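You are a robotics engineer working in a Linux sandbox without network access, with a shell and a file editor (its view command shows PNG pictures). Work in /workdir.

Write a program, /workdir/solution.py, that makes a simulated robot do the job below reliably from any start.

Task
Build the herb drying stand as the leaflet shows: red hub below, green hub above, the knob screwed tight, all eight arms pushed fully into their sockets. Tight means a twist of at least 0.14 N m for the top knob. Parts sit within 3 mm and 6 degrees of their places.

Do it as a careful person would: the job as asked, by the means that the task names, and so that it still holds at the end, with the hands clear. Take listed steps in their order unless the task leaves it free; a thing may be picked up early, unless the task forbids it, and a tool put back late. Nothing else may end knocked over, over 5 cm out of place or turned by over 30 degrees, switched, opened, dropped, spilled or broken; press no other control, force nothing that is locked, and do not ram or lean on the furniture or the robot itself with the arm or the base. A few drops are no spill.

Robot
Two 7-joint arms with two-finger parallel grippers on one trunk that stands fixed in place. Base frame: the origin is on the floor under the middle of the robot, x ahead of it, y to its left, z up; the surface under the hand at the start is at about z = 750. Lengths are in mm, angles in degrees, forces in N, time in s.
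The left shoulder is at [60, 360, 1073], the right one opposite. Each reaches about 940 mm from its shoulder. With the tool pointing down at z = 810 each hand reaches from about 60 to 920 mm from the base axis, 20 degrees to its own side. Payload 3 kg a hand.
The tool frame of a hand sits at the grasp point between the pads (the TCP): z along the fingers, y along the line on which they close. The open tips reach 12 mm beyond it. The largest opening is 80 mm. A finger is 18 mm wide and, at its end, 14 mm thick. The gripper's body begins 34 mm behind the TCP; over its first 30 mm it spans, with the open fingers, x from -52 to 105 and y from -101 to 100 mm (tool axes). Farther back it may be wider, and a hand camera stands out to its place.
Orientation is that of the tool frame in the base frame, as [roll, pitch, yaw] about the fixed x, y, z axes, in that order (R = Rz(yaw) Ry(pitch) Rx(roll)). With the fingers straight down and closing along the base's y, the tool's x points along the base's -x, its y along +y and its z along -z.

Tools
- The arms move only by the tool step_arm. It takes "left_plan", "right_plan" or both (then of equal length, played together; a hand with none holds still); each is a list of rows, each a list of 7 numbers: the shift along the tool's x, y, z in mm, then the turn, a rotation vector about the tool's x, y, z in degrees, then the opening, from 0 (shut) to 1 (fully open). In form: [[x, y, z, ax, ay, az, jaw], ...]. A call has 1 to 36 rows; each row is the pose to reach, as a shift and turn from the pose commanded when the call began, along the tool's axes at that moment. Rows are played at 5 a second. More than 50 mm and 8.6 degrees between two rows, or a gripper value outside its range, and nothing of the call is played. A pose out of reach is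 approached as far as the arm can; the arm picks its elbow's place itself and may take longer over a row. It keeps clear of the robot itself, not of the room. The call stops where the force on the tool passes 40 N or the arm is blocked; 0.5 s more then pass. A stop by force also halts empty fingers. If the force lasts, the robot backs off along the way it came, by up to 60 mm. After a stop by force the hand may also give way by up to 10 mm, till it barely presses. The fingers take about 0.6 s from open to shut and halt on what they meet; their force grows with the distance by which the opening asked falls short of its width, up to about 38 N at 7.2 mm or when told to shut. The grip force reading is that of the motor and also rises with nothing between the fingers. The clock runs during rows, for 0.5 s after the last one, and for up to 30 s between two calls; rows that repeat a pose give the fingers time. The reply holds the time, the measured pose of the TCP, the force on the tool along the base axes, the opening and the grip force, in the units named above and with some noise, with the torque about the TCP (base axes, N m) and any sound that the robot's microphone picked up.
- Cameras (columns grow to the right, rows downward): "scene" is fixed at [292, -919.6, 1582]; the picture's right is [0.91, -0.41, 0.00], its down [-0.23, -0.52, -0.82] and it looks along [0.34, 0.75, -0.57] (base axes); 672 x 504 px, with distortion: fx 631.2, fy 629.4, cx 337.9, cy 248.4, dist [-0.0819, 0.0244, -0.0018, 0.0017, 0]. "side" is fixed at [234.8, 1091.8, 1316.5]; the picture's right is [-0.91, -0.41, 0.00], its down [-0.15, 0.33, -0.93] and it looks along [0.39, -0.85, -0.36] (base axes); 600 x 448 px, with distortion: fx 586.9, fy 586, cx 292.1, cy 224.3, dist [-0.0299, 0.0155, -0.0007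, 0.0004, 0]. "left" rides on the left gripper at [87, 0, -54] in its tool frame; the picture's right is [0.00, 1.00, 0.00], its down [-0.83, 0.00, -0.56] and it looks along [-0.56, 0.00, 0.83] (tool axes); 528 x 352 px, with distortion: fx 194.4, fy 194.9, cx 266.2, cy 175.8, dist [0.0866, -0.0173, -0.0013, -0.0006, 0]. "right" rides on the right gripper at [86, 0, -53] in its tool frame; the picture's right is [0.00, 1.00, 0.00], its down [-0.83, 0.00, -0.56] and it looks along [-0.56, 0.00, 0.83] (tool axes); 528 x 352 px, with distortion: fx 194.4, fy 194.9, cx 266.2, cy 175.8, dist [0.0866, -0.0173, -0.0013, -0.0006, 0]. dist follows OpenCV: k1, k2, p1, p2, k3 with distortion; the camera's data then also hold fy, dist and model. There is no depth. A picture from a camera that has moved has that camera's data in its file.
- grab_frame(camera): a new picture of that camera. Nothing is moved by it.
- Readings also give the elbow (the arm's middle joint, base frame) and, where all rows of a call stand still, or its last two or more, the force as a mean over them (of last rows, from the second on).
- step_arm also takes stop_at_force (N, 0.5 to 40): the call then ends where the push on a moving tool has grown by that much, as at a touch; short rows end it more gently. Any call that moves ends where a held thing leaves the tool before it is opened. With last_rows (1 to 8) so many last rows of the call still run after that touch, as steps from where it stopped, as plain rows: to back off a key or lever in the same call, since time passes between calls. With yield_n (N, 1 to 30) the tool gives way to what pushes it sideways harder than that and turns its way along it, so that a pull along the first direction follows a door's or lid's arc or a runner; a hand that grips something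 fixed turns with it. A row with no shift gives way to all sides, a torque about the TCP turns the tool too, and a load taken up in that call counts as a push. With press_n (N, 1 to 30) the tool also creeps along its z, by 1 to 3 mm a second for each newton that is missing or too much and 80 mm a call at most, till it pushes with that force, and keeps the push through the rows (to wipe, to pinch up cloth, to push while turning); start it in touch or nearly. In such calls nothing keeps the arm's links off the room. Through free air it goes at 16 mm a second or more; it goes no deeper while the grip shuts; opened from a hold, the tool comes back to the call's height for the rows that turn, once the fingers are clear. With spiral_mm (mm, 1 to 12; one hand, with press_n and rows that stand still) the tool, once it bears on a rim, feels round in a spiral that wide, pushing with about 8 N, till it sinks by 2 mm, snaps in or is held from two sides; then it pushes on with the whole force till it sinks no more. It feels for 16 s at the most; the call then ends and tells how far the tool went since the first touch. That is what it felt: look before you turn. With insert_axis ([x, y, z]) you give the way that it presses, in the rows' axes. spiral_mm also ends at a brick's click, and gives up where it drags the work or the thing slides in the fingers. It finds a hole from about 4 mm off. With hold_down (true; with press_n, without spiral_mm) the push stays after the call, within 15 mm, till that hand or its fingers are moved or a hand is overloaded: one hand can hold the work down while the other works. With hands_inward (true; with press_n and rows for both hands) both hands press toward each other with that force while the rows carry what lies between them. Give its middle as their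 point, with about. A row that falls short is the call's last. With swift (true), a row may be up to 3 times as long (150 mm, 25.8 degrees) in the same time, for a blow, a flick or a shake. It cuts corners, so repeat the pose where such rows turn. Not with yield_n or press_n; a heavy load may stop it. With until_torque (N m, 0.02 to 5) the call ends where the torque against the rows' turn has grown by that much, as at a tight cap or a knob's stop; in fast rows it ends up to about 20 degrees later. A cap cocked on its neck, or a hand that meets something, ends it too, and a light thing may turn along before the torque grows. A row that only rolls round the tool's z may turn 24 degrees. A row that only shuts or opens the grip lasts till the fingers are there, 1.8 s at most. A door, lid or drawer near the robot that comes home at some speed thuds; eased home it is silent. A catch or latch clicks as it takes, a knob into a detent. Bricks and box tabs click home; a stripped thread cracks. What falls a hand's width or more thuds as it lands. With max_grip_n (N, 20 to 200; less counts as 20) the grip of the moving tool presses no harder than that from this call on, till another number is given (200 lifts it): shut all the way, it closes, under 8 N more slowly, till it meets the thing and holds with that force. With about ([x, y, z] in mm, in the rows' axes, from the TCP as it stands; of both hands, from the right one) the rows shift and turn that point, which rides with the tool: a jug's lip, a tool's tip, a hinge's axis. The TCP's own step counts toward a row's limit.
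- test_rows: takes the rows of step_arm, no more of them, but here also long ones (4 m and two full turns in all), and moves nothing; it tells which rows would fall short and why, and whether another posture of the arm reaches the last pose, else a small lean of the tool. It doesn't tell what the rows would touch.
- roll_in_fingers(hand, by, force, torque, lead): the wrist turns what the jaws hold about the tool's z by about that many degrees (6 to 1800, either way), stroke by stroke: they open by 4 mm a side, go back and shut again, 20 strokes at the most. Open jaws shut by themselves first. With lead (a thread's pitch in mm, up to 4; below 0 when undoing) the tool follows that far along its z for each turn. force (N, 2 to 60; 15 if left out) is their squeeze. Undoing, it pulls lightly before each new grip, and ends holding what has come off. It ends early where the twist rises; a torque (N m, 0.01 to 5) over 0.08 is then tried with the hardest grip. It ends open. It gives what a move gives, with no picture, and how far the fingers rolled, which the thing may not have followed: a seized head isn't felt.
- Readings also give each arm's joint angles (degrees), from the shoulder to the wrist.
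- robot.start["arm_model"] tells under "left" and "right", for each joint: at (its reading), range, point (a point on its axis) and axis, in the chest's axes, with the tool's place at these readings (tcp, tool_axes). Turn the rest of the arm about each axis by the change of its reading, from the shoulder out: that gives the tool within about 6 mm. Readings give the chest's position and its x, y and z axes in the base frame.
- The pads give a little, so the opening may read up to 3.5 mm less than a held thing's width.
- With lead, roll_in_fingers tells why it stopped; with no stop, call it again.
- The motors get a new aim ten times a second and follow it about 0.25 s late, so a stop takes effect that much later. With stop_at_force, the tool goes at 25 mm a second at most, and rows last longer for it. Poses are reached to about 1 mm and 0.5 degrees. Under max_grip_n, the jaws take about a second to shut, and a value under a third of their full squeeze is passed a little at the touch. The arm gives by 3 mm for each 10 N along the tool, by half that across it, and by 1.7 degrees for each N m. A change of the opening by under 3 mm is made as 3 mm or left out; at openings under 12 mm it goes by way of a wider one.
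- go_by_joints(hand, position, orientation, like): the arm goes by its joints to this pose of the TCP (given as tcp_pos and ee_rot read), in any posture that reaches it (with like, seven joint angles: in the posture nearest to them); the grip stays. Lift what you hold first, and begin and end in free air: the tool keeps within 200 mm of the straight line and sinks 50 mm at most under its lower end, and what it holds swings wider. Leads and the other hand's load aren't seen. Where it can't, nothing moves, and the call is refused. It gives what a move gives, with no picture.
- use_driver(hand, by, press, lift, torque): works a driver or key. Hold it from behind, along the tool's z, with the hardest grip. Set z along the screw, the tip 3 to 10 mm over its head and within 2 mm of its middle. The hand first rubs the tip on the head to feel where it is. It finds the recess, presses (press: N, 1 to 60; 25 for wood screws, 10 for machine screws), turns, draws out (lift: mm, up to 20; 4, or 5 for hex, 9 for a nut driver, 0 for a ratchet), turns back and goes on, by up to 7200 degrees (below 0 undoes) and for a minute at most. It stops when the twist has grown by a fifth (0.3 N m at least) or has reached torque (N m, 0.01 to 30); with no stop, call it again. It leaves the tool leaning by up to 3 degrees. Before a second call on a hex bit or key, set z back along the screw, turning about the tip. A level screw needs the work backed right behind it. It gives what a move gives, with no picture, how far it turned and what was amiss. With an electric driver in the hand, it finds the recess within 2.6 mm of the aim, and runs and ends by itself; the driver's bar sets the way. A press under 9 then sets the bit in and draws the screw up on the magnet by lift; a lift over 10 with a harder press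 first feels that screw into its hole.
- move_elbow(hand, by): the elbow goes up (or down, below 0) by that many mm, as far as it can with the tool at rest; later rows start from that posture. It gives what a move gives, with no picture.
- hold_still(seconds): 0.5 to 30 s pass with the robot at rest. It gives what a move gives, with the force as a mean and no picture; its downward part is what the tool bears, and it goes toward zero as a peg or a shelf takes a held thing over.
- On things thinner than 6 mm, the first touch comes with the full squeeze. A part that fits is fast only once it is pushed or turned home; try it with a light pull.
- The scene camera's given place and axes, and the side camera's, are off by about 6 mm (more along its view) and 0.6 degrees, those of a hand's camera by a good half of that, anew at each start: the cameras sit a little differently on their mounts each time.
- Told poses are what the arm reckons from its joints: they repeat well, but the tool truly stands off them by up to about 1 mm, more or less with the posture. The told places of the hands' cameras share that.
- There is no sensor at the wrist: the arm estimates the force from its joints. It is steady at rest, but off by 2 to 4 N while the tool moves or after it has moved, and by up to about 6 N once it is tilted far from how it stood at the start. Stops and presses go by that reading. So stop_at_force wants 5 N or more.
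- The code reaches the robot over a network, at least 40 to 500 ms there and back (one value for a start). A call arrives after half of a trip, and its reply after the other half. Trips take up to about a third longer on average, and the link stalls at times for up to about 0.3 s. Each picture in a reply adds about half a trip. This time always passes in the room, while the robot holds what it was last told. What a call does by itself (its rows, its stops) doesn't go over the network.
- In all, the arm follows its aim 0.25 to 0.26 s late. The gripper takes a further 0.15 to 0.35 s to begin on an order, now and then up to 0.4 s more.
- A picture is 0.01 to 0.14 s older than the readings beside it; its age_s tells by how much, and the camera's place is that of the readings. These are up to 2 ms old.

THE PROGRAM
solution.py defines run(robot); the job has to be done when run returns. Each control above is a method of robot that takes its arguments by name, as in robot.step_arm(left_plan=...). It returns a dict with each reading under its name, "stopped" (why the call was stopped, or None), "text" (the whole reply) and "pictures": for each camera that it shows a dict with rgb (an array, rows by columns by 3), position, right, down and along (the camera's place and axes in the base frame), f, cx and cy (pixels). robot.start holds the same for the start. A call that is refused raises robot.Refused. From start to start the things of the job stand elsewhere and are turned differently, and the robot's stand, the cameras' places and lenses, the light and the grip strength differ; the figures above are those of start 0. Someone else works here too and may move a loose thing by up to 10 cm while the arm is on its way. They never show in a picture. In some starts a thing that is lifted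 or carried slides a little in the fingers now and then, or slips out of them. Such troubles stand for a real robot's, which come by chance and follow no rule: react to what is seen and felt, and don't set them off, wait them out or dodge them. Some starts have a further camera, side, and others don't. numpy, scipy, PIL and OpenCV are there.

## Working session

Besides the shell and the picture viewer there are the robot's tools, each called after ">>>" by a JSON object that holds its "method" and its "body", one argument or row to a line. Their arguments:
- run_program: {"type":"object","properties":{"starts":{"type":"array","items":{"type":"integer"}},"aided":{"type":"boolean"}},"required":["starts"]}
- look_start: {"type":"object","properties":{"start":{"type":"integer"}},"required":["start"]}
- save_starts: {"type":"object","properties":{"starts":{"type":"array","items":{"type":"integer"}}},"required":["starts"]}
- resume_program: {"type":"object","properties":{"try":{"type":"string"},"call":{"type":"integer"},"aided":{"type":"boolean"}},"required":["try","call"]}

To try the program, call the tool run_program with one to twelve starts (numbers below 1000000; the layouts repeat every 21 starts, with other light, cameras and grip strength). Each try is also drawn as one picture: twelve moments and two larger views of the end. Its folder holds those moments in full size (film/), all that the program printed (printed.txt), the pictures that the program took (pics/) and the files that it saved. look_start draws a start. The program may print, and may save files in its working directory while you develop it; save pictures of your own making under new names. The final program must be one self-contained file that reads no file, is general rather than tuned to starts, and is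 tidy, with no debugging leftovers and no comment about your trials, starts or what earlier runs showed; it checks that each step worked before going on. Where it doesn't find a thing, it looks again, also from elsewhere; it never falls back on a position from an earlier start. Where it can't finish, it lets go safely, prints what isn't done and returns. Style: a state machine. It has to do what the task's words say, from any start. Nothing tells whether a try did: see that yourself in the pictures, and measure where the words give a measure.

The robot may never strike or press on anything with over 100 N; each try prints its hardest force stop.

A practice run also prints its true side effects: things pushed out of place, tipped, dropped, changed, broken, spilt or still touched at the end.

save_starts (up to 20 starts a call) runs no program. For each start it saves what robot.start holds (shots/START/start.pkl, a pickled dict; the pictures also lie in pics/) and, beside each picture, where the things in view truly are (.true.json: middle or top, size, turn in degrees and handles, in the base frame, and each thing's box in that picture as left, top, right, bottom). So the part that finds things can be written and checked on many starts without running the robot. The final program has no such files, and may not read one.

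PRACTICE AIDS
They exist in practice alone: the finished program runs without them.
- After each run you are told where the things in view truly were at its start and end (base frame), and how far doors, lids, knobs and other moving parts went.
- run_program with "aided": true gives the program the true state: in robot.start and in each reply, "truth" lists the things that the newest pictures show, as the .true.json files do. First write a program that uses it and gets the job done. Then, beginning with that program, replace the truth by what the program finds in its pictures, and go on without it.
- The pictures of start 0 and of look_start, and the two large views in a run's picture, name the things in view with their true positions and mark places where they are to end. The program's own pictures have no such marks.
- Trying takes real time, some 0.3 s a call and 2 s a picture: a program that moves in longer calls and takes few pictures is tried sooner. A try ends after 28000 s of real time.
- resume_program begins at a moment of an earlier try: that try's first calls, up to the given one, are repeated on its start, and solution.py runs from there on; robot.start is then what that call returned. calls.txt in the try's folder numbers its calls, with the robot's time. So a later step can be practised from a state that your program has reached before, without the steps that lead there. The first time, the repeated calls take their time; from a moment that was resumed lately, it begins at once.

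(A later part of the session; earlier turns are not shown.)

```bash
cd /workdir; ls; wc -l src/*; cat src/a_geometry.py src/b_shape.py src/c_parts.py
```

```text
dev
pics
runs
shots
solution.py
src
start0
   76 src/a_geometry.py
  129 src/b_shape.py
  112 src/c_parts.py
  246 src/d_vision.py
   90 src/e_arm.py
   72 src/f_rig.py
  169 src/g_room.py
  176 src/h_find.py
  185 src/i_plan.py
  220 src/j_bench.py
  403 src/k_skills.py
  189 src/l_job.py
 2067 total
from collections import Counter
from contextlib import suppress
from functools import lru_cache
from itertools import product
from operator import itemgetter
from typing import NamedTuple

import cv2
import numpy as np
from scipy.sparse.csgraph import dijkstra
from scipy.spatial import cKDTree
from scipy.spatial.distance import cdist
from scipy.spatial.transform import Rotation

X, Y, Z = np.eye(3)
first = itemgetter(0)
inverse = np.linalg.inv


# ----------------------------------------------------------------------------
# Poses: 4 x 4 matrices, lengths in mm, angles in degrees
# ----------------------------------------------------------------------------

def unit(v):
    v = np.asarray(v, float)
    return v / np.maximum(np.linalg.norm(v, axis=-1, keepdims=True), 1e-12)


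def pose(place=(0, 0, 0), axes=None):
    T = np.eye(4)
    T[:3, 3] = place
    if axes is not None:
        T[:3, :3] = axes
    return T


def shift(x=0.0, y=0.0, z=0.0):
    return pose((x, y, z))


def turn(axis, degrees=1.0):
    return pose(axes=Rotation.from_rotvec(np.asarray(axis, float) * degrees, degrees=True).as_matrix())


def nudge(step):
    """The pose of a shift and a rotation vector."""
    return pose(step[:3]) @ turn(step[3:])


def between(A, B):
    """Shift and rotation vector that lead from pose A to pose B, in A's axes."""
    T = inverse(A) @ B
    return np.r_[T[:3, 3], Rotation.from_matrix(T[:3, :3]).as_rotvec(degrees=True)]


def apply(T, points):
    return np.asarray(points, float) @ T[:3, :3].T + T[:3, 3]


def angle(a, b):
    return np.degrees(np.arccos(np.clip(unit(a) @ unit(b), -1, 1)))


def heading(v):
    return np.degrees(np.arctan2(v[1], v[0]))


def wrap(degrees, period=360.0):
    return (degrees + period / 2) % period - period / 2


def frame(place, z, x):
    """The pose whose z axis is z and whose x axis is as near to x as can be."""
    z = unit(z)
    y = unit(np.cross(z, x))
    return pose(place, np.column_stack([np.cross(y, z), y, z]))


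# ----------------------------------------------------------------------------
# Shapes: solids that hide things, and the edges that they show in a picture
# ----------------------------------------------------------------------------

CREASE, HOLE, SMOOTH = 0, 1, 2   # a smooth edge shows only as part of the outline


class Shape:
    def __init__(self, colour, spacing=2.0, roughness=0.0):
        self.colour = colour
        self.spacing = spacing           # of the edge points
        self.roughness = roughness       # how far the real outline strays from this one
        self.marks = np.zeros((0, 10))   # point, tangent, way into the hole, kind
        self.rings = np.zeros((0, 8))    # centre, axis, radius, slope
        self.cones = np.zeros((0, 9))    # base, axis, length, radius, slope
        self.boxes = np.zeros((0, 15))   # centre, three axes, half sizes

    def _steps(self, length, least=1):
        n = max(least, int(round(length / self.spacing)))
        return (np.arange(n) + 0.5) / n

    def _mark(self, T, points, tangents, inward, kind):
        R = T[:3, :3].T
        rows = np.column_stack([apply(T, points), tangents @ R, inward @ R, np.full(len(points), kind)])
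        self.marks = np.vstack([self.marks, rows])

    def line(self, T, a, b, kind=CREASE, inward=Z):
        a, b = np.asarray(a, float), np.asarray(b, float)
        spacing = 0.5 if kind == HOLE else 1.0
        s = 0.08 + 0.84 * self._steps(np.linalg.norm(b - a) / spacing, 2)[:, None]
        self._mark(T, a + s * (b - a), np.tile(unit(b - a), (len(s), 1)), np.tile(inward, (len(s), 1)), kind)

    def circle(self, T, z, r, kind=CREASE):
        a = 2 * np.pi * self._steps(2 * np.pi * r, 12)
        out = np.column_stack([np.cos(a), np.sin(a), 0 * a])
        self._mark(T, r * out + z * Z, np.cross(Z, out), -out, kind)

    def square_hole(self, T, z, half):
        for k in range(4):
            self.line(T @ turn(Z, 90 * k), (half, -half, z), (half, half, z), HOLE, -X)

    def turned(self, T, profile, sharp=(), smooth=(), outline=True):
        """A solid of revolution about T's z from (z, radius) pairs; sharp and smooth list those that show as rims."""
        for (z0, r0), (z1, r1) in zip(profile, profile[1:]):
            if z1 - z0 < 1e-6:
                continue
            slope = (r1 - r0) / (z1 - z0)
            self.cones = np.vstack([self.cones, np.r_[apply(T, z0 * Z), T[:3, 2], z1 - z0, r0, slope]])
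            for s in self._steps(z1 - z0) if outline else ():
                ring = np.r_[apply(T, (z0 + s * (z1 - z0)) * Z), T[:3, 2], r0 + s * (r1 - r0), slope]
                self.rings = np.vstack([self.rings, ring])
        for k in sharp:
            self.circle(T, *profile[k])
        for k in smooth:
            self.circle(T, *profile[k], SMOOTH)

    def block(self, T, low, high, edges=True):
        low, high = np.asarray(low, float), np.asarray(high, float)
        self.boxes = np.vstack([self.boxes, np.r_[apply(T, (low + high) / 2), T[:3, :3].T.ravel(), (high - low) / 2]])
        for k in range(3) if edges else ():
            for u in (low, high):
                for v in (low, high):
                    a = low.copy()
                    a[(k + 1) % 3], a[(k + 2) % 3] = u[(k + 1) % 3], v[(k + 2) % 3]
                    b = a.copy()
                    b[k] = high[k]
                    self.line(T, a, b)

    def edges(self, eye):
        """Edge points as seen from eye (own frame): rows like marks, and which of them exist."""
        centre, axis, r, slope = self.rings[:, :3], self.rings[:, 3:6], self.rings[:, 6:7], self.rings[:, 7:]
        d = centre - eye
        along = np.sum(d * axis, 1, keepdims=True)
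        across = d - along * axis
        cos = (slope * along - r) / np.maximum(np.linalg.norm(across, axis=1, keepdims=True), 1e-6)
        real = np.abs(cos[:, 0]) < 0.98
        cos = np.clip(cos, -1, 1)
        rows = [self.marks]
        for sign in (1, -1):
            out = cos * unit(across) + sign * np.sqrt(1 - cos ** 2) * np.cross(axis, unit(across))
            rows.append(np.column_stack([centre + r * out, unit(axis + slope * out), -out, 0 * r]))
        return np.vstack(rows), np.r_[np.ones(len(self.marks), bool), real, real]

    def hit(self, eye, rays, reach, grow=0.0):
        """Which of the unit rays from eye meet the shape within reach, the shape grown by some mm."""
        found = np.zeros(len(rays), bool)
        reach = np.broadcast_to(reach, len(rays))[:, None]
        if len(self.cones):
            axis, length, radius, slope = self.cones[:, 3:6], *self.cones[:, 6:].T
            e = eye - self.cones[:, :3]
            z0 = np.sum(e * axis, 1)
            dz = rays @ axis.T
            dz = np.where(np.abs(dz) < 1e-9, 1e-9, dz)
            ta, tb = (-grow - z0) / dz, (length + grow - z0) / dz
            t0, t1 = np.maximum(np.minimum(ta, tb), 0), np.minimum(np.maximum(ta, tb), reach)
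            r0 = radius + grow * np.hypot(1, slope) + slope * z0
            a = 1 - dz ** 2 * (1 + slope ** 2)
            b = rays @ e.T - z0 * dz - r0 * slope * dz
            c = np.sum(e * e, 1) - z0 ** 2 - r0 ** 2
            mid = np.minimum(np.maximum(-b / np.where(np.abs(a) < 1e-9, 1e-9, a), t0), t1)
            inside = np.min([(a * t + 2 * b) * t + c for t in (t0, t1, mid)], axis=0) < 0
            found |= np.any(inside & (t0 < t1) & (length + 2 * grow > 0), 1)
        for box in self.boxes:
            axes, half = box[3:12].reshape(3, 3), box[12:] + grow
            e, d = axes @ (eye - box[:3]), rays @ axes.T
            d = np.where(np.abs(d) < 1e-9, 1e-9, d)
            ta, tb = (-half - e) / d, (half - e) / d
            found |= np.maximum(np.minimum(ta, tb).max(1), 0) < np.minimum(np.maximum(ta, tb).min(1), reach[:, 0])
        return found

    def cloud(self, spacing=6.0):
        """Points all over the surface."""
        def spread(low, high):
            return np.linspace(low, high, int(np.ceil((high - low) / spacing)) + 1)
        points = []
        for cone in self.cones:
            length, radius, slope = cone[6:]
            T = frame(cone[:3], cone[3:6], X + 0.37 * Y + 0.11 * Z)
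            for z in spread(0, length * np.hypot(1, slope)) / np.hypot(1, slope):
                r = radius + slope * z
                a = spread(0, 2 * np.pi * r)[1:] / r
                points.append(apply(T, np.column_stack([r * np.cos(a), r * np.sin(a), z + 0 * a])))
        for box in self.boxes:
            grid = np.stack(np.meshgrid(*[spread(-h, h) for h in box[12:]]), -1).reshape(-1, 3)
            skin = grid[np.any(np.abs(grid) > box[12:] - 1e-6, 1)]
            points.append(box[:3] + skin @ box[3:12].reshape(3, 3))
        return np.vstack(points)


# ----------------------------------------------------------------------------
# The kit and the gripper. Each part's z is its axis, its origin at its lower end.
# ----------------------------------------------------------------------------

HERE = np.eye(4)
HUBS = ("red", "green")
ARM_LENGTH = 130.0
SOCKET_RISE = 15.0
SOCKET_DEPTH = 18.3
POST_SQUARE_TOP, POST_TOP = 209.0, 221.0
SEAT = {"post": 6.0, "red": 133.0, "spacer": 159.0, "green": 189.0, "knob": 215.0}   # heights over the foot's sole


def socket(hub, k):
    """The mouth of a hub's socket in the hub's frame: z points out of it, x upward."""
    bearing = 90 * k + (45 if hub == "green" else 0)
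    return turn(Z, bearing) @ shift(z=6.0) @ turn(Y, 90 - SOCKET_RISE) @ turn(Z, 180) @ shift(z=40.0)


def foot_shape():
    s = Shape("iron", 3.0)
    s.turned(HERE, [(0, 60.3), (3.5, 60.3), (14, 28), (20, 20.7), (28, 20.7)], sharp=(0, 1, 4))
    s.square_hole(HERE, 28, 9.1)
    return s


def post_shape():
    s = Shape("wood")
    s.block(HERE, (-8.9, -8.9, 0), (8.9, 8.9, 22))
    s.turned(HERE, [(22, 15), (34, 15), (40, 11.2), (68, 12.6), (109.5, 10.6), (115.3, 15), (127, 15)], sharp=(0, 6))
    s.block(HERE, (-7, -7, 127), (7, 7, POST_SQUARE_TOP))
    s.turned(HERE, [(POST_SQUARE_TOP, 2.7), (POST_TOP, 2.7)], outline=False)
    return s


def hub_shape(colour):
    s = Shape(colour)
    s.turned(HERE, [(0, 16.9), (26, 16.9)], sharp=(0, 1))
    for z in (0, 26):
        s.square_hole(HERE, z, 7.25)
    for k in range(4):
        s.turned(socket(colour, k), [(-25, 9.25), (0, 9.25)], sharp=(1,))
        s.circle(socket(colour, k), 0, 6.25, HOLE)
    return s


def spacer_shape():
    s = Shape("brown")
    s.turned(HERE, [(0, 14.9), (30, 14.9)], sharp=(0, 1))
    for z in (0, 30):
        s.circle(HERE, z, 10.45, HOLE)
    return s


def knob_shape():
    s = Shape("brass", 1.5, 0.45)
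    collar = [(0, 13), (3.6, 13), (3.6, 9), (10.2, 9)]
    head = [(10.2, 11.8), (14.5, 14.4), (23, 14.7), (27, 12.2), (30.5, 8.2), (34.2, 0.5)]
    s.turned(HERE, collar + head, sharp=(0,), smooth=(1, 4, 5, 6, 7, 8))
    return s


def arm_shape():
    s = Shape("wood", 2.5)
    s.turned(HERE, [(0, 5.2), (0.8, 6), (ARM_LENGTH - 0.8, 6), (ARM_LENGTH, 5.2)], sharp=(0, 3))
    return s


def rest_shape():
    s = Shape("wood")
    s.block(HERE, (-14, -14, -5), (1, 14, 5), edges=False)
    return s


def gripper_shape(width, camera=True):
    """The hand in its tool frame; the first two boxes are the finger tips."""
    s = Shape("rubber", 1.0)
    for low, high in (((-9.5, 0, -7), (9.5, 14, 12)), ((-10, 7, -22), (10, 22, -7)), ((-11, 3, -34), (11, 27, -22))):
        for T in (HERE, turn(Z, 180)):
            s.block(T @ shift(y=width / 2), low, high, edges=False)
    s.block(HERE, (-22, -96, -45), (22, 96, -34), edges=False)
    s.block(HERE, (-31, -102, -100), (31, 102, -45), edges=False)
    s.block(HERE, (-53, -20, -82), (-31, 20, -38), edges=False)
    s.block(HERE, (-55, -55, -160), (55, 55, -100), edges=False)
    if camera:
        s.block(HERE, (68, -15, -78), (108, 15, -38), edges=False)
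        s.block(HERE, (31, -6, -92), (70, 6, -58), edges=False)
    return s


SHAPES = {"foot": foot_shape(), "post": post_shape(), "red": hub_shape("red"), "green": hub_shape("green"),
          "spacer": spacer_shape(), "knob": knob_shape(), "arm": arm_shape(), "rest": rest_shape()}
CLOUDS = {kind: shape.cloud() for kind, shape in SHAPES.items()}
MIDDLE = {"foot": 10.0, "post": 100.0, "red": 13.0, "green": 13.0, "spacer": 15.0, "knob": 17.0,
          "arm": ARM_LENGTH / 2, "rest": 0.0}


class Body:
    """A thing and its pose: in the base frame, or in the tool frame of the hand that holds it."""

    def __init__(self, kind, T, hand=None, shape=None):
        self.kind, self.T, self.hand = kind, T, hand
        self.shape = shape or SHAPES[kind]

    def placed(self, tools):
        return self.T if self.hand is None else tools[self.hand] @ self.T

    @property
    def middle(self):
        return apply(self.T, MIDDLE[self.kind] * Z)
```

```bash
cd /workdir; cat src/d_vision.py src/e_arm.py
```

```text
# ----------------------------------------------------------------------------
# Vision: colours, and poses from edges
# ----------------------------------------------------------------------------

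def ramp(value, none, full):
    return np.clip((value - none) / (full - none), 0, 1)


def likeness(rgb, colour):
    """How much each pixel looks like a material, from 0 to 1."""
    r, g, b = np.moveaxis(np.maximum(rgb, 0) + 6.0, -1, 0)
    warm, cool, top = np.log(r / g), np.log(b / g), np.maximum(np.maximum(r, g), b)
    if colour == "red":
        return ramp(warm, 0.42, 0.7) * ramp(warm + cool, -0.15, 0.15)
    if colour == "green":
        return ramp(warm, -0.1, -0.25) * ramp(cool, -0.12, -0.3)
    if colour == "wood":
        return ramp(warm - cool, 0.15, 0.4) * ramp(warm, 0.0, 0.1) * ramp(warm, 0.8, 0.6) * ramp(top, 45, 80)
    if colour == "brass":
        return ramp(cool, -0.35, -0.7) * ramp(warm, -0.05, 0.08) * ramp(warm, 0.7, 0.5)
    if colour == "brown":
        matt = ramp(warm, 0.18, 0.35) * ramp(cool, -0.15, -0.35) * ramp(top, 190, 140)
        return np.maximum(matt, 0.4 * ramp(warm, -0.02, 0.1) * ramp(top, 240, 205)) * ramp(warm, 1.0, 0.8)
    if colour == "iron":
        return ramp(warm - cool, -0.12, 0.08) * ramp(warm - cool, 0.75, 0.5) * ramp(top, 210, 160)
    if colour == "rubber":
        return ramp(top, 140, 90)
    return ramp(warm - cool, 0.16, 0.02) * ramp(cool, -0.2, -0.1) * ramp(top, 35, 60)   # the blue mat


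def camera_pose(picture):
    return frame(picture["position"], picture["along"], picture["right"])


def behind(eye, points, bodies, tools, grow):
    """Which points (base frame) one of the bodies, grown by some mm, hides from eye."""
    rays, reach = unit(points - eye), np.linalg.norm(points - eye, axis=1)
    found = np.zeros(len(points), bool)
    for body in bodies:
        back = inverse(body.placed(tools))
        found |= body.shape.hit(apply(back, eye), rays @ back[:3, :3].T, reach - 2.5 * grow, grow)
    return found


class View:
    """One picture of a hand's camera, with where both hands stood."""

    def __init__(self, picture, side, tools, widths, mounts):
        self.side, self.tools, self.mounts = side, tools, mounts
        self.width = widths[side]
        self.rgb = np.asarray(picture["rgb"], np.float32)
        self.lens = np.array([[picture["f"], 0, picture["cx"]],
                              [0, picture.get("fy", picture["f"]), picture["cy"]], [0, 0, 1.0]])
        self.dist = np.asarray(picture.get("dist", np.zeros(5)), float)
        self.hands = [Body("hand", HERE, s, gripper_shape(widths[s], s != side)) for s in tools]

    @property
    def eye(self):
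        return self.tools[self.side] @ self.mounts[self.side]

    def project(self, points):
        """Pixels of points that are given in the camera's frame."""
        x, y = np.clip(points[:, :2] / np.maximum(points[:, 2:], 1.0), -1.9, 1.9).T
        k1, k2, p1, p2, k3 = self.dist
        r2 = np.minimum(x * x + y * y, 3.6)
        gain = 1 + r2 * (k1 + r2 * (k2 + r2 * k3))
        bent = np.column_stack([x * gain + 2 * p1 * x * y + p2 * (r2 + 2 * x * x),
                                y * gain + 2 * p2 * x * y + p1 * (r2 + 2 * y * y)])
        return bent * np.diag(self.lens)[:2] + self.lens[:2, 2]

    def within(self, pixels, margin=5):
        return np.all((pixels > margin) & (pixels < np.array(self.rgb.shape[1::-1]) - 1 - margin), axis=-1)

    def sample(self, pixels):
        pixels = pixels.astype(np.float32)
        return cv2.remap(self.rgb, pixels[..., 0], pixels[..., 1], cv2.INTER_CUBIC, borderMode=cv2.BORDER_REPLICATE)

    def hidden(self, points, bodies):
        return behind(self.eye[:3, 3], points, bodies + self.hands, self.tools, 1.0)


class Edges:
    """The edges that a body should show in a view, and what the picture has near them."""

    def __init__(self, view, eye, body, others):
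        self.view, self.shape = view, body.shape
        placed = body.placed(view.tools)
        T = inverse(eye) @ placed
        origin = inverse(T)[:3, 3]
        rows, keep = body.shape.edges(origin)
        seen = apply(T, rows[:, :3])
        keep &= (seen[:, 2] > 15) & view.within(view.project(seen))
        rows = rows[keep]
        reach = np.linalg.norm(rows[:, :3] - origin, axis=1)
        rays = unit(rows[:, :3] - origin)
        keep = ~body.shape.hit(origin, rays, reach - 0.5, -0.15)
        keep[keep] = ~view.hidden(apply(placed, rows[keep, :3]), [b for b in others if b is not body])
        keep &= np.linalg.norm(np.cross(rays, rows[:, 3:6]), axis=1) > 0.15
        rows, rays = rows[keep], rays[keep]

        across = unit(np.cross(rays, rows[:, 3:6]))
        one, two = (body.shape.hit(origin, unit(rays + s * across * 1.5 / view.lens[0, 0]), 1e4) for s in (1, -1))
        across[np.where(rows[:, 9] == HOLE, np.sum(across * rows[:, 6:9], 1) < 0, one & ~two)] *= -1
        keep = rows[:, 9] != SMOOTH
        keep[~keep] = ~body.shape.hit(origin, unit(rays + across * 0.3 / view.lens[0, 0])[~keep], 1e4)
        rows, across = rows[keep], across[keep]
        self.hole = rows[:, 9] == HOLE
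        self.outline = (one != two)[keep] & ~self.hole

        self.points = apply(T, rows[:, :3])
        self.pixels = view.project(self.points)
        along = view.project(apply(T, rows[:, :3] + 0.1 * rows[:, 3:6])) - self.pixels
        self.normals = unit(along[:, ::-1] * (1, -1))
        outward = view.project(apply(T, rows[:, :3] + 0.1 * across)) - self.pixels
        self.normals *= np.where(np.sum(outward * self.normals, 1) < 0, -1, 1)[:, None]

    def search(self, span):
        """For each point the offset (px) of the best edge within span along its normal, and its weight."""
        steps = np.arange(-span - 3, span + 3.01, 0.5)
        line = self.pixels[:, None] + steps[:, None] * self.normals[:, None]
        along = (self.normals[:, ::-1] * (1, -1))[:, None]
        profile = sum(self.view.sample(line + k * along) for k in (-1, 0, 1)) / 3
        n = len(steps) - 10

        def at(values, k):
            return values[:, 5 + k:5 + k + n]

        change = (at(profile, 2) - at(profile, -2)) / 2 + at(profile, 1) - at(profile, -1)
        strength = np.linalg.norm(change, axis=2)
        like = likeness(profile, self.shape.colour)
        inner, outer = (at(like, -3) + at(like, -5)) / 2, (at(like, 3) + at(like, 5)) / 2
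        fits = np.where(self.outline[:, None], (0.05 + inner) * (1 - 0.75 * outer), 0.1 + 0.4 * np.maximum(inner, outer))
        fits = np.where(self.hole[:, None], (change.sum(2) < 0) * (0.3 + 0.7 * inner), fits)
        worth = fits * ramp(strength, 6, 40)
        peak = np.zeros_like(strength, bool)
        peak[:, 1:-1] = (strength[:, 1:-1] >= strength[:, :-2]) & (strength[:, 1:-1] > strength[:, 2:])
        offsets = steps[5:-5]
        best = np.argmax(peak * worth * strength ** 0.3 * np.exp(-(offsets / span) ** 2), 1).clip(1, n - 2)
        row = np.arange(len(best))
        a, b, c = (strength[row, best + k] for k in (-1, 0, 1))
        fine = 0.25 * np.clip((a - c) / np.minimum(a - 2 * b + c, -1e-6), -1, 1)
        return offsets[best] + fine, (peak * worth)[row, best]

    def slopes(self, T):
        """How the points move along their normals (px) as a frame at T (camera's frame) shifts and turns."""
        gradient = np.column_stack([np.sum((self.view.project(self.points + 0.05 * d) - self.pixels) * self.normals, 1)
                                    for d in (X, Y, Z)]) / 0.05 @ T[:3, :3]
        return np.hstack([gradient, np.radians(np.cross(apply(inverse(T), self.points), gradient))])


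class Free:
    """Bodies whose common pose is to be measured, and how far it may be off along and about the axes of pivot.

    Riders move with them, but their edges are not looked at."""

    def __init__(self, bodies, spread, pivot=None, riders=()):
        self.bodies, self.riders, self.spread = bodies, list(riders), np.asarray(spread, float)
        self.pivot = bodies[0].T @ shift(z=MIDDLE[bodies[0].kind]) if pivot is None else pivot
        self.rests = [inverse(self.pivot) @ body.T for body in bodies + self.riders]
        self.step = np.zeros(6)
        self.tally = np.zeros((1, 2))   # for each view, how many edge points were expected and how many found

    def place(self, step):
        self.step = step
        for body, rest in zip(self.bodies + self.riders, self.rests):
            body.T = self.pivot @ nudge(step) @ rest

    @property
    def in_view(self):
        return self.tally[:, 0].sum() >= 30

    def match(self, views=slice(None)):
        """The share of the expected edges that were found."""
        expected, found = self.tally[views].sum(0)
        return found / max(expected, 20)

    def lever(self, point, tools):
        """How a point (base frame) that rides with the bodies moves with their step."""
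        T = self.bodies[0].placed(tools) @ inverse(self.rests[0])
        return T[:3, :3] @ np.hstack([np.eye(3), np.radians(np.cross(np.eye(3), apply(inverse(T), point))).T])


VIEW_SPREAD = np.array([0.35, 0.35, 0.35, 0.08, 0.08, 0.08, 0.15])   # camera's pose and the outlines' bias (px)
MOUNT_SPREAD = np.array([4.0, 4.0, 5.0, 0.4, 0.4, 0.4])


def fit(views, free, others=(), spans=(6, 4, 3, 2, 2), told_mount=None):
    """Moves the free bodies until their edges lie on those of the views; gives the covariance of their steps.

    With told_mount, the mount of the views' camera is measured too."""
    moving = [body for f in free for body in f.bodies]
    others = moving + [body for body in others if body not in moving]
    lead = 6 * len(free) + 6
    spread = np.concatenate([f.spread for f in free] + [MOUNT_SPREAD] + [VIEW_SPREAD] * len(views))
    drift = np.zeros((len(views), 7))
    mounts, side = views[0].mounts, views[0].side
    for span in spans:
        off = np.zeros(6) if told_mount is None else between(told_mount, mounts[side])
        H = np.diag(spread ** -2.0)
        pull = -np.concatenate([f.step for f in free] + [off, drift.ravel()]) / spread ** 2
        for i, f in enumerate(free):
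            f.tally = np.zeros((len(views), 2))
            for (v, view), (body, rest) in product(enumerate(views), zip(f.bodies, f.rests)):
                eye = view.eye @ nudge(drift[v, :6])
                edges = Edges(view, eye, body, others)
                if len(edges.points) < 4:
                    continue
                offset, weight = edges.search(span + 1.5 * body.shape.roughness)
                miss = offset - drift[v, 6] * edges.outline
                J = np.zeros((len(miss), len(spread)))
                J[:, 6 * i:6 * i + 6] = edges.slopes(inverse(eye) @ body.placed(view.tools) @ inverse(rest))
                camera = -edges.slopes(HERE)
                J[:, lead - 6:lead] = camera * (told_mount is not None)
                J[:, lead + 7 * v:lead + 7 * v + 7] = np.column_stack([camera, edges.outline])
                plain = edges.outline | edges.hole
                slack = 1 + body.shape.roughness * view.lens[0, 0] / edges.points[:, 2]
                f.tally[v] += plain.sum(), np.sum(plain * ramp(weight, 0.02, 0.25) * ramp(np.abs(miss) / slack, 1.6, 0.8))
                weight = weight / (1 + (miss / slack / (0.3 * span)) ** 2) ** 1.5 / (0.7 * slack) ** 2
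                H += J.T @ (J * weight[:, None])
                pull += J.T @ (weight * miss)
        variances = np.linalg.inv(H)
        step = variances @ pull
        drift += step[lead:].reshape(-1, 7)
        if told_mount is not None:
            mounts[side] = mounts[side] @ nudge(step[lead - 6:lead])
        for i, f in enumerate(free):
            f.place(f.step + step[6 * i:6 * i + 6])
    return variances


def measure(views, free, others=(), tries=6, enough=0.85):
    """Fits from the believed pose, and from others near it as long as the match is poor; gives the best match."""
    dice = np.random.default_rng(tries)
    begin, best = free.step, None
    for k in range(tries):
        free.place(begin + dice.normal(size=6) * free.spread * 0.7 * (k > 0))
        fit(views, [free], others)
        if best is None or free.match() > best[0] + 0.01:
            best = free.match(), free.step, free.tally
        if best[0] > enough:
            break
    free.place(best[1])
    free.tally = best[2]
    return best[0]


# ----------------------------------------------------------------------------
# The arms: postures, and how near they come to things
# ----------------------------------------------------------------------------

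SIDES = ("left", "right")
SIGN = {"left": 1.0, "right": -1.0}
OTHER = {"left": "right", "right": "left"}
DOWN = turn(Y, 180)
JOINT_LOW = np.array([-164, -99, -164, 6, -164, -33, -209.0])
JOINT_HIGH = np.array([164, 99, 164, 174, 164, 179, 119.0])
UPPER_ARM, FOREARM, ELBOW_OFFSET, WRIST_OFFSET, HAND_LENGTH = 316.0, 384.0, 82.5, 88.0, 207.0


def spin(axis, radians):
    """Rotation matrices about one of the axes 0, 1, 2."""
    radians = np.asarray(radians, float)
    R = np.zeros(radians.shape + (3, 3))
    i, j = (axis + 1) % 3, (axis + 2) % 3
    R[..., axis, axis] = 1
    R[..., i, i] = R[..., j, j] = np.cos(radians)
    R[..., j, i] = np.sin(radians)
    R[..., i, j] = -R[..., j, i]
    return R


class Linkage:
    """One arm's kinematics; joint angles as the robot reads them."""

    def __init__(self, side, chest):
        self.shoulder = np.asarray(chest, float) + (60.0, 360.0 * SIGN[side], 0.0)
        self.sense = np.array([-SIGN[side], 1, -SIGN[side], -1, -SIGN[side], -1, -SIGN[side]])
        self.zero = np.array([0, 0, 0, 0, 0, 180.0, 0])

    def forward(self, joints):
        """Elbows, wrists and tool poses for rows of joint angles."""
        q = np.radians(np.atleast_2d(joints) * self.sense + self.zero).T
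        R = spin(2, q[0]) @ spin(1, q[1]) @ spin(2, q[2])
        elbow = self.shoulder + R @ (ELBOW_OFFSET, 0, UPPER_ARM)
        R = R @ spin(1, -q[3])
        wrist = elbow + R @ (-ELBOW_OFFSET, 0, FOREARM)
        R = R @ spin(2, q[4]) @ spin(1, -q[5])
        tools = np.tile(HERE, (len(wrist), 1, 1))
        tools[:, :3, 3] = wrist + R @ (WRIST_OFFSET, 0, -HAND_LENGTH)
        tools[:, :3, :3] = R @ DOWN[:3, :3] @ spin(2, q[6])
        return elbow, wrist, tools

    def may_reach(self, places, ways):
        """Whether the arm is long enough for tools at these places that point these ways."""
        back = places - HAND_LENGTH * ways - self.shoulder
        return np.hypot(np.sum(back * ways, -1), np.linalg.norm(np.cross(back, ways), axis=-1) - WRIST_OFFSET) < 718

    def postures(self, T):
        """The postures within the joints' ranges that put the tool at T, as rows of joint angles."""
        last = np.radians(np.arange(JOINT_LOW[6], JOINT_HIGH[6], 1.5) * self.sense[6])
        R6 = T[:3, :3] @ spin(2, -last) @ DOWN[:3, :3]
        back = np.einsum("nji,nj->ni", R6, self.shoulder - T[:3, 3] + R6 @ (WRIST_OFFSET, 0, -HAND_LENGTH))
        a, b = np.hypot(UPPER_ARM, ELBOW_OFFSET), np.hypot(FOREARM, ELBOW_OFFSET)
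        cos = (np.sum(back ** 2, 1) - a * a - b * b) / (2 * a * b)
        q4 = -np.arccos(cos.clip(-1, 1)) - np.arctan2(ELBOW_OFFSET, UPPER_ARM) - np.arctan2(ELBOW_OFFSET, FOREARM)
        sx, _, sz = (spin(1, q4) @ (-ELBOW_OFFSET, 0, -UPPER_ARM) + (ELBOW_OFFSET, 0, -FOREARM)).T
        ok = (np.abs(cos) < 1) & (np.abs(back[:, 1]) < np.abs(sx))
        q5 = np.arcsin(-back[ok, 1] / sx[ok])
        q5 = np.r_[q5, np.pi - q5]
        last, R6, back, q4, sx, sz = (np.concatenate([v[ok], v[ok]]) for v in (last, R6, back, q4, sx, sz))
        q6 = np.arctan2(back[:, 0], back[:, 2]) - np.arctan2(sx * np.cos(q5), sz)
        R = R6 @ spin(1, q6) @ spin(2, -q5) @ spin(1, q4)
        q1, q2, q3 = np.arctan2(R[:, 1, 2], R[:, 0, 2]), np.arccos(R[:, 2, 2].clip(-1, 1)), np.arctan2(R[:, 2, 1], -R[:, 2, 0])
        q = np.vstack([np.column_stack([q1 + k * np.pi, q2 * (1 - 2 * k), q3 + k * np.pi, q4, q5, q6, last]) for k in (0, 1)])
        middle = (JOINT_LOW + JOINT_HIGH) / 2
        joints = middle + wrap((np.degrees(q) - self.zero) * self.sense - middle)
        return joints[np.all((joints > JOINT_LOW + 2) & (joints < JOINT_HIGH - 2), 1) & (joints[:, 3] > 35)]

    @staticmethod
    def strain(joints):
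        """How awkward postures are: near a joint's end, stretched out or with the elbow swung far."""
        room = np.minimum(joints - JOINT_LOW, JOINT_HIGH - joints)
        return (3 * np.sum(ramp(room, 25, 0) ** 2, -1) + 4 * ramp(joints[..., 3], 65, 35) ** 2
                + (joints[..., 2] / 50) ** 2 + (joints[..., 0] / 120) ** 2 + (joints[..., 4] / 160) ** 2)

    def easiest(self, T, near=None, bond=1.0):
        """The strain and joint angles of the best posture for T, kept close to near if given."""
        joints = self.postures(T)
        if not len(joints):
            return np.inf, None
        cost = self.strain(joints)
        if near is not None:
            cost = cost + bond * np.sum(((joints - near) / 60) ** 2, 1)
        return cost.min(), joints[cost.argmin()]
```

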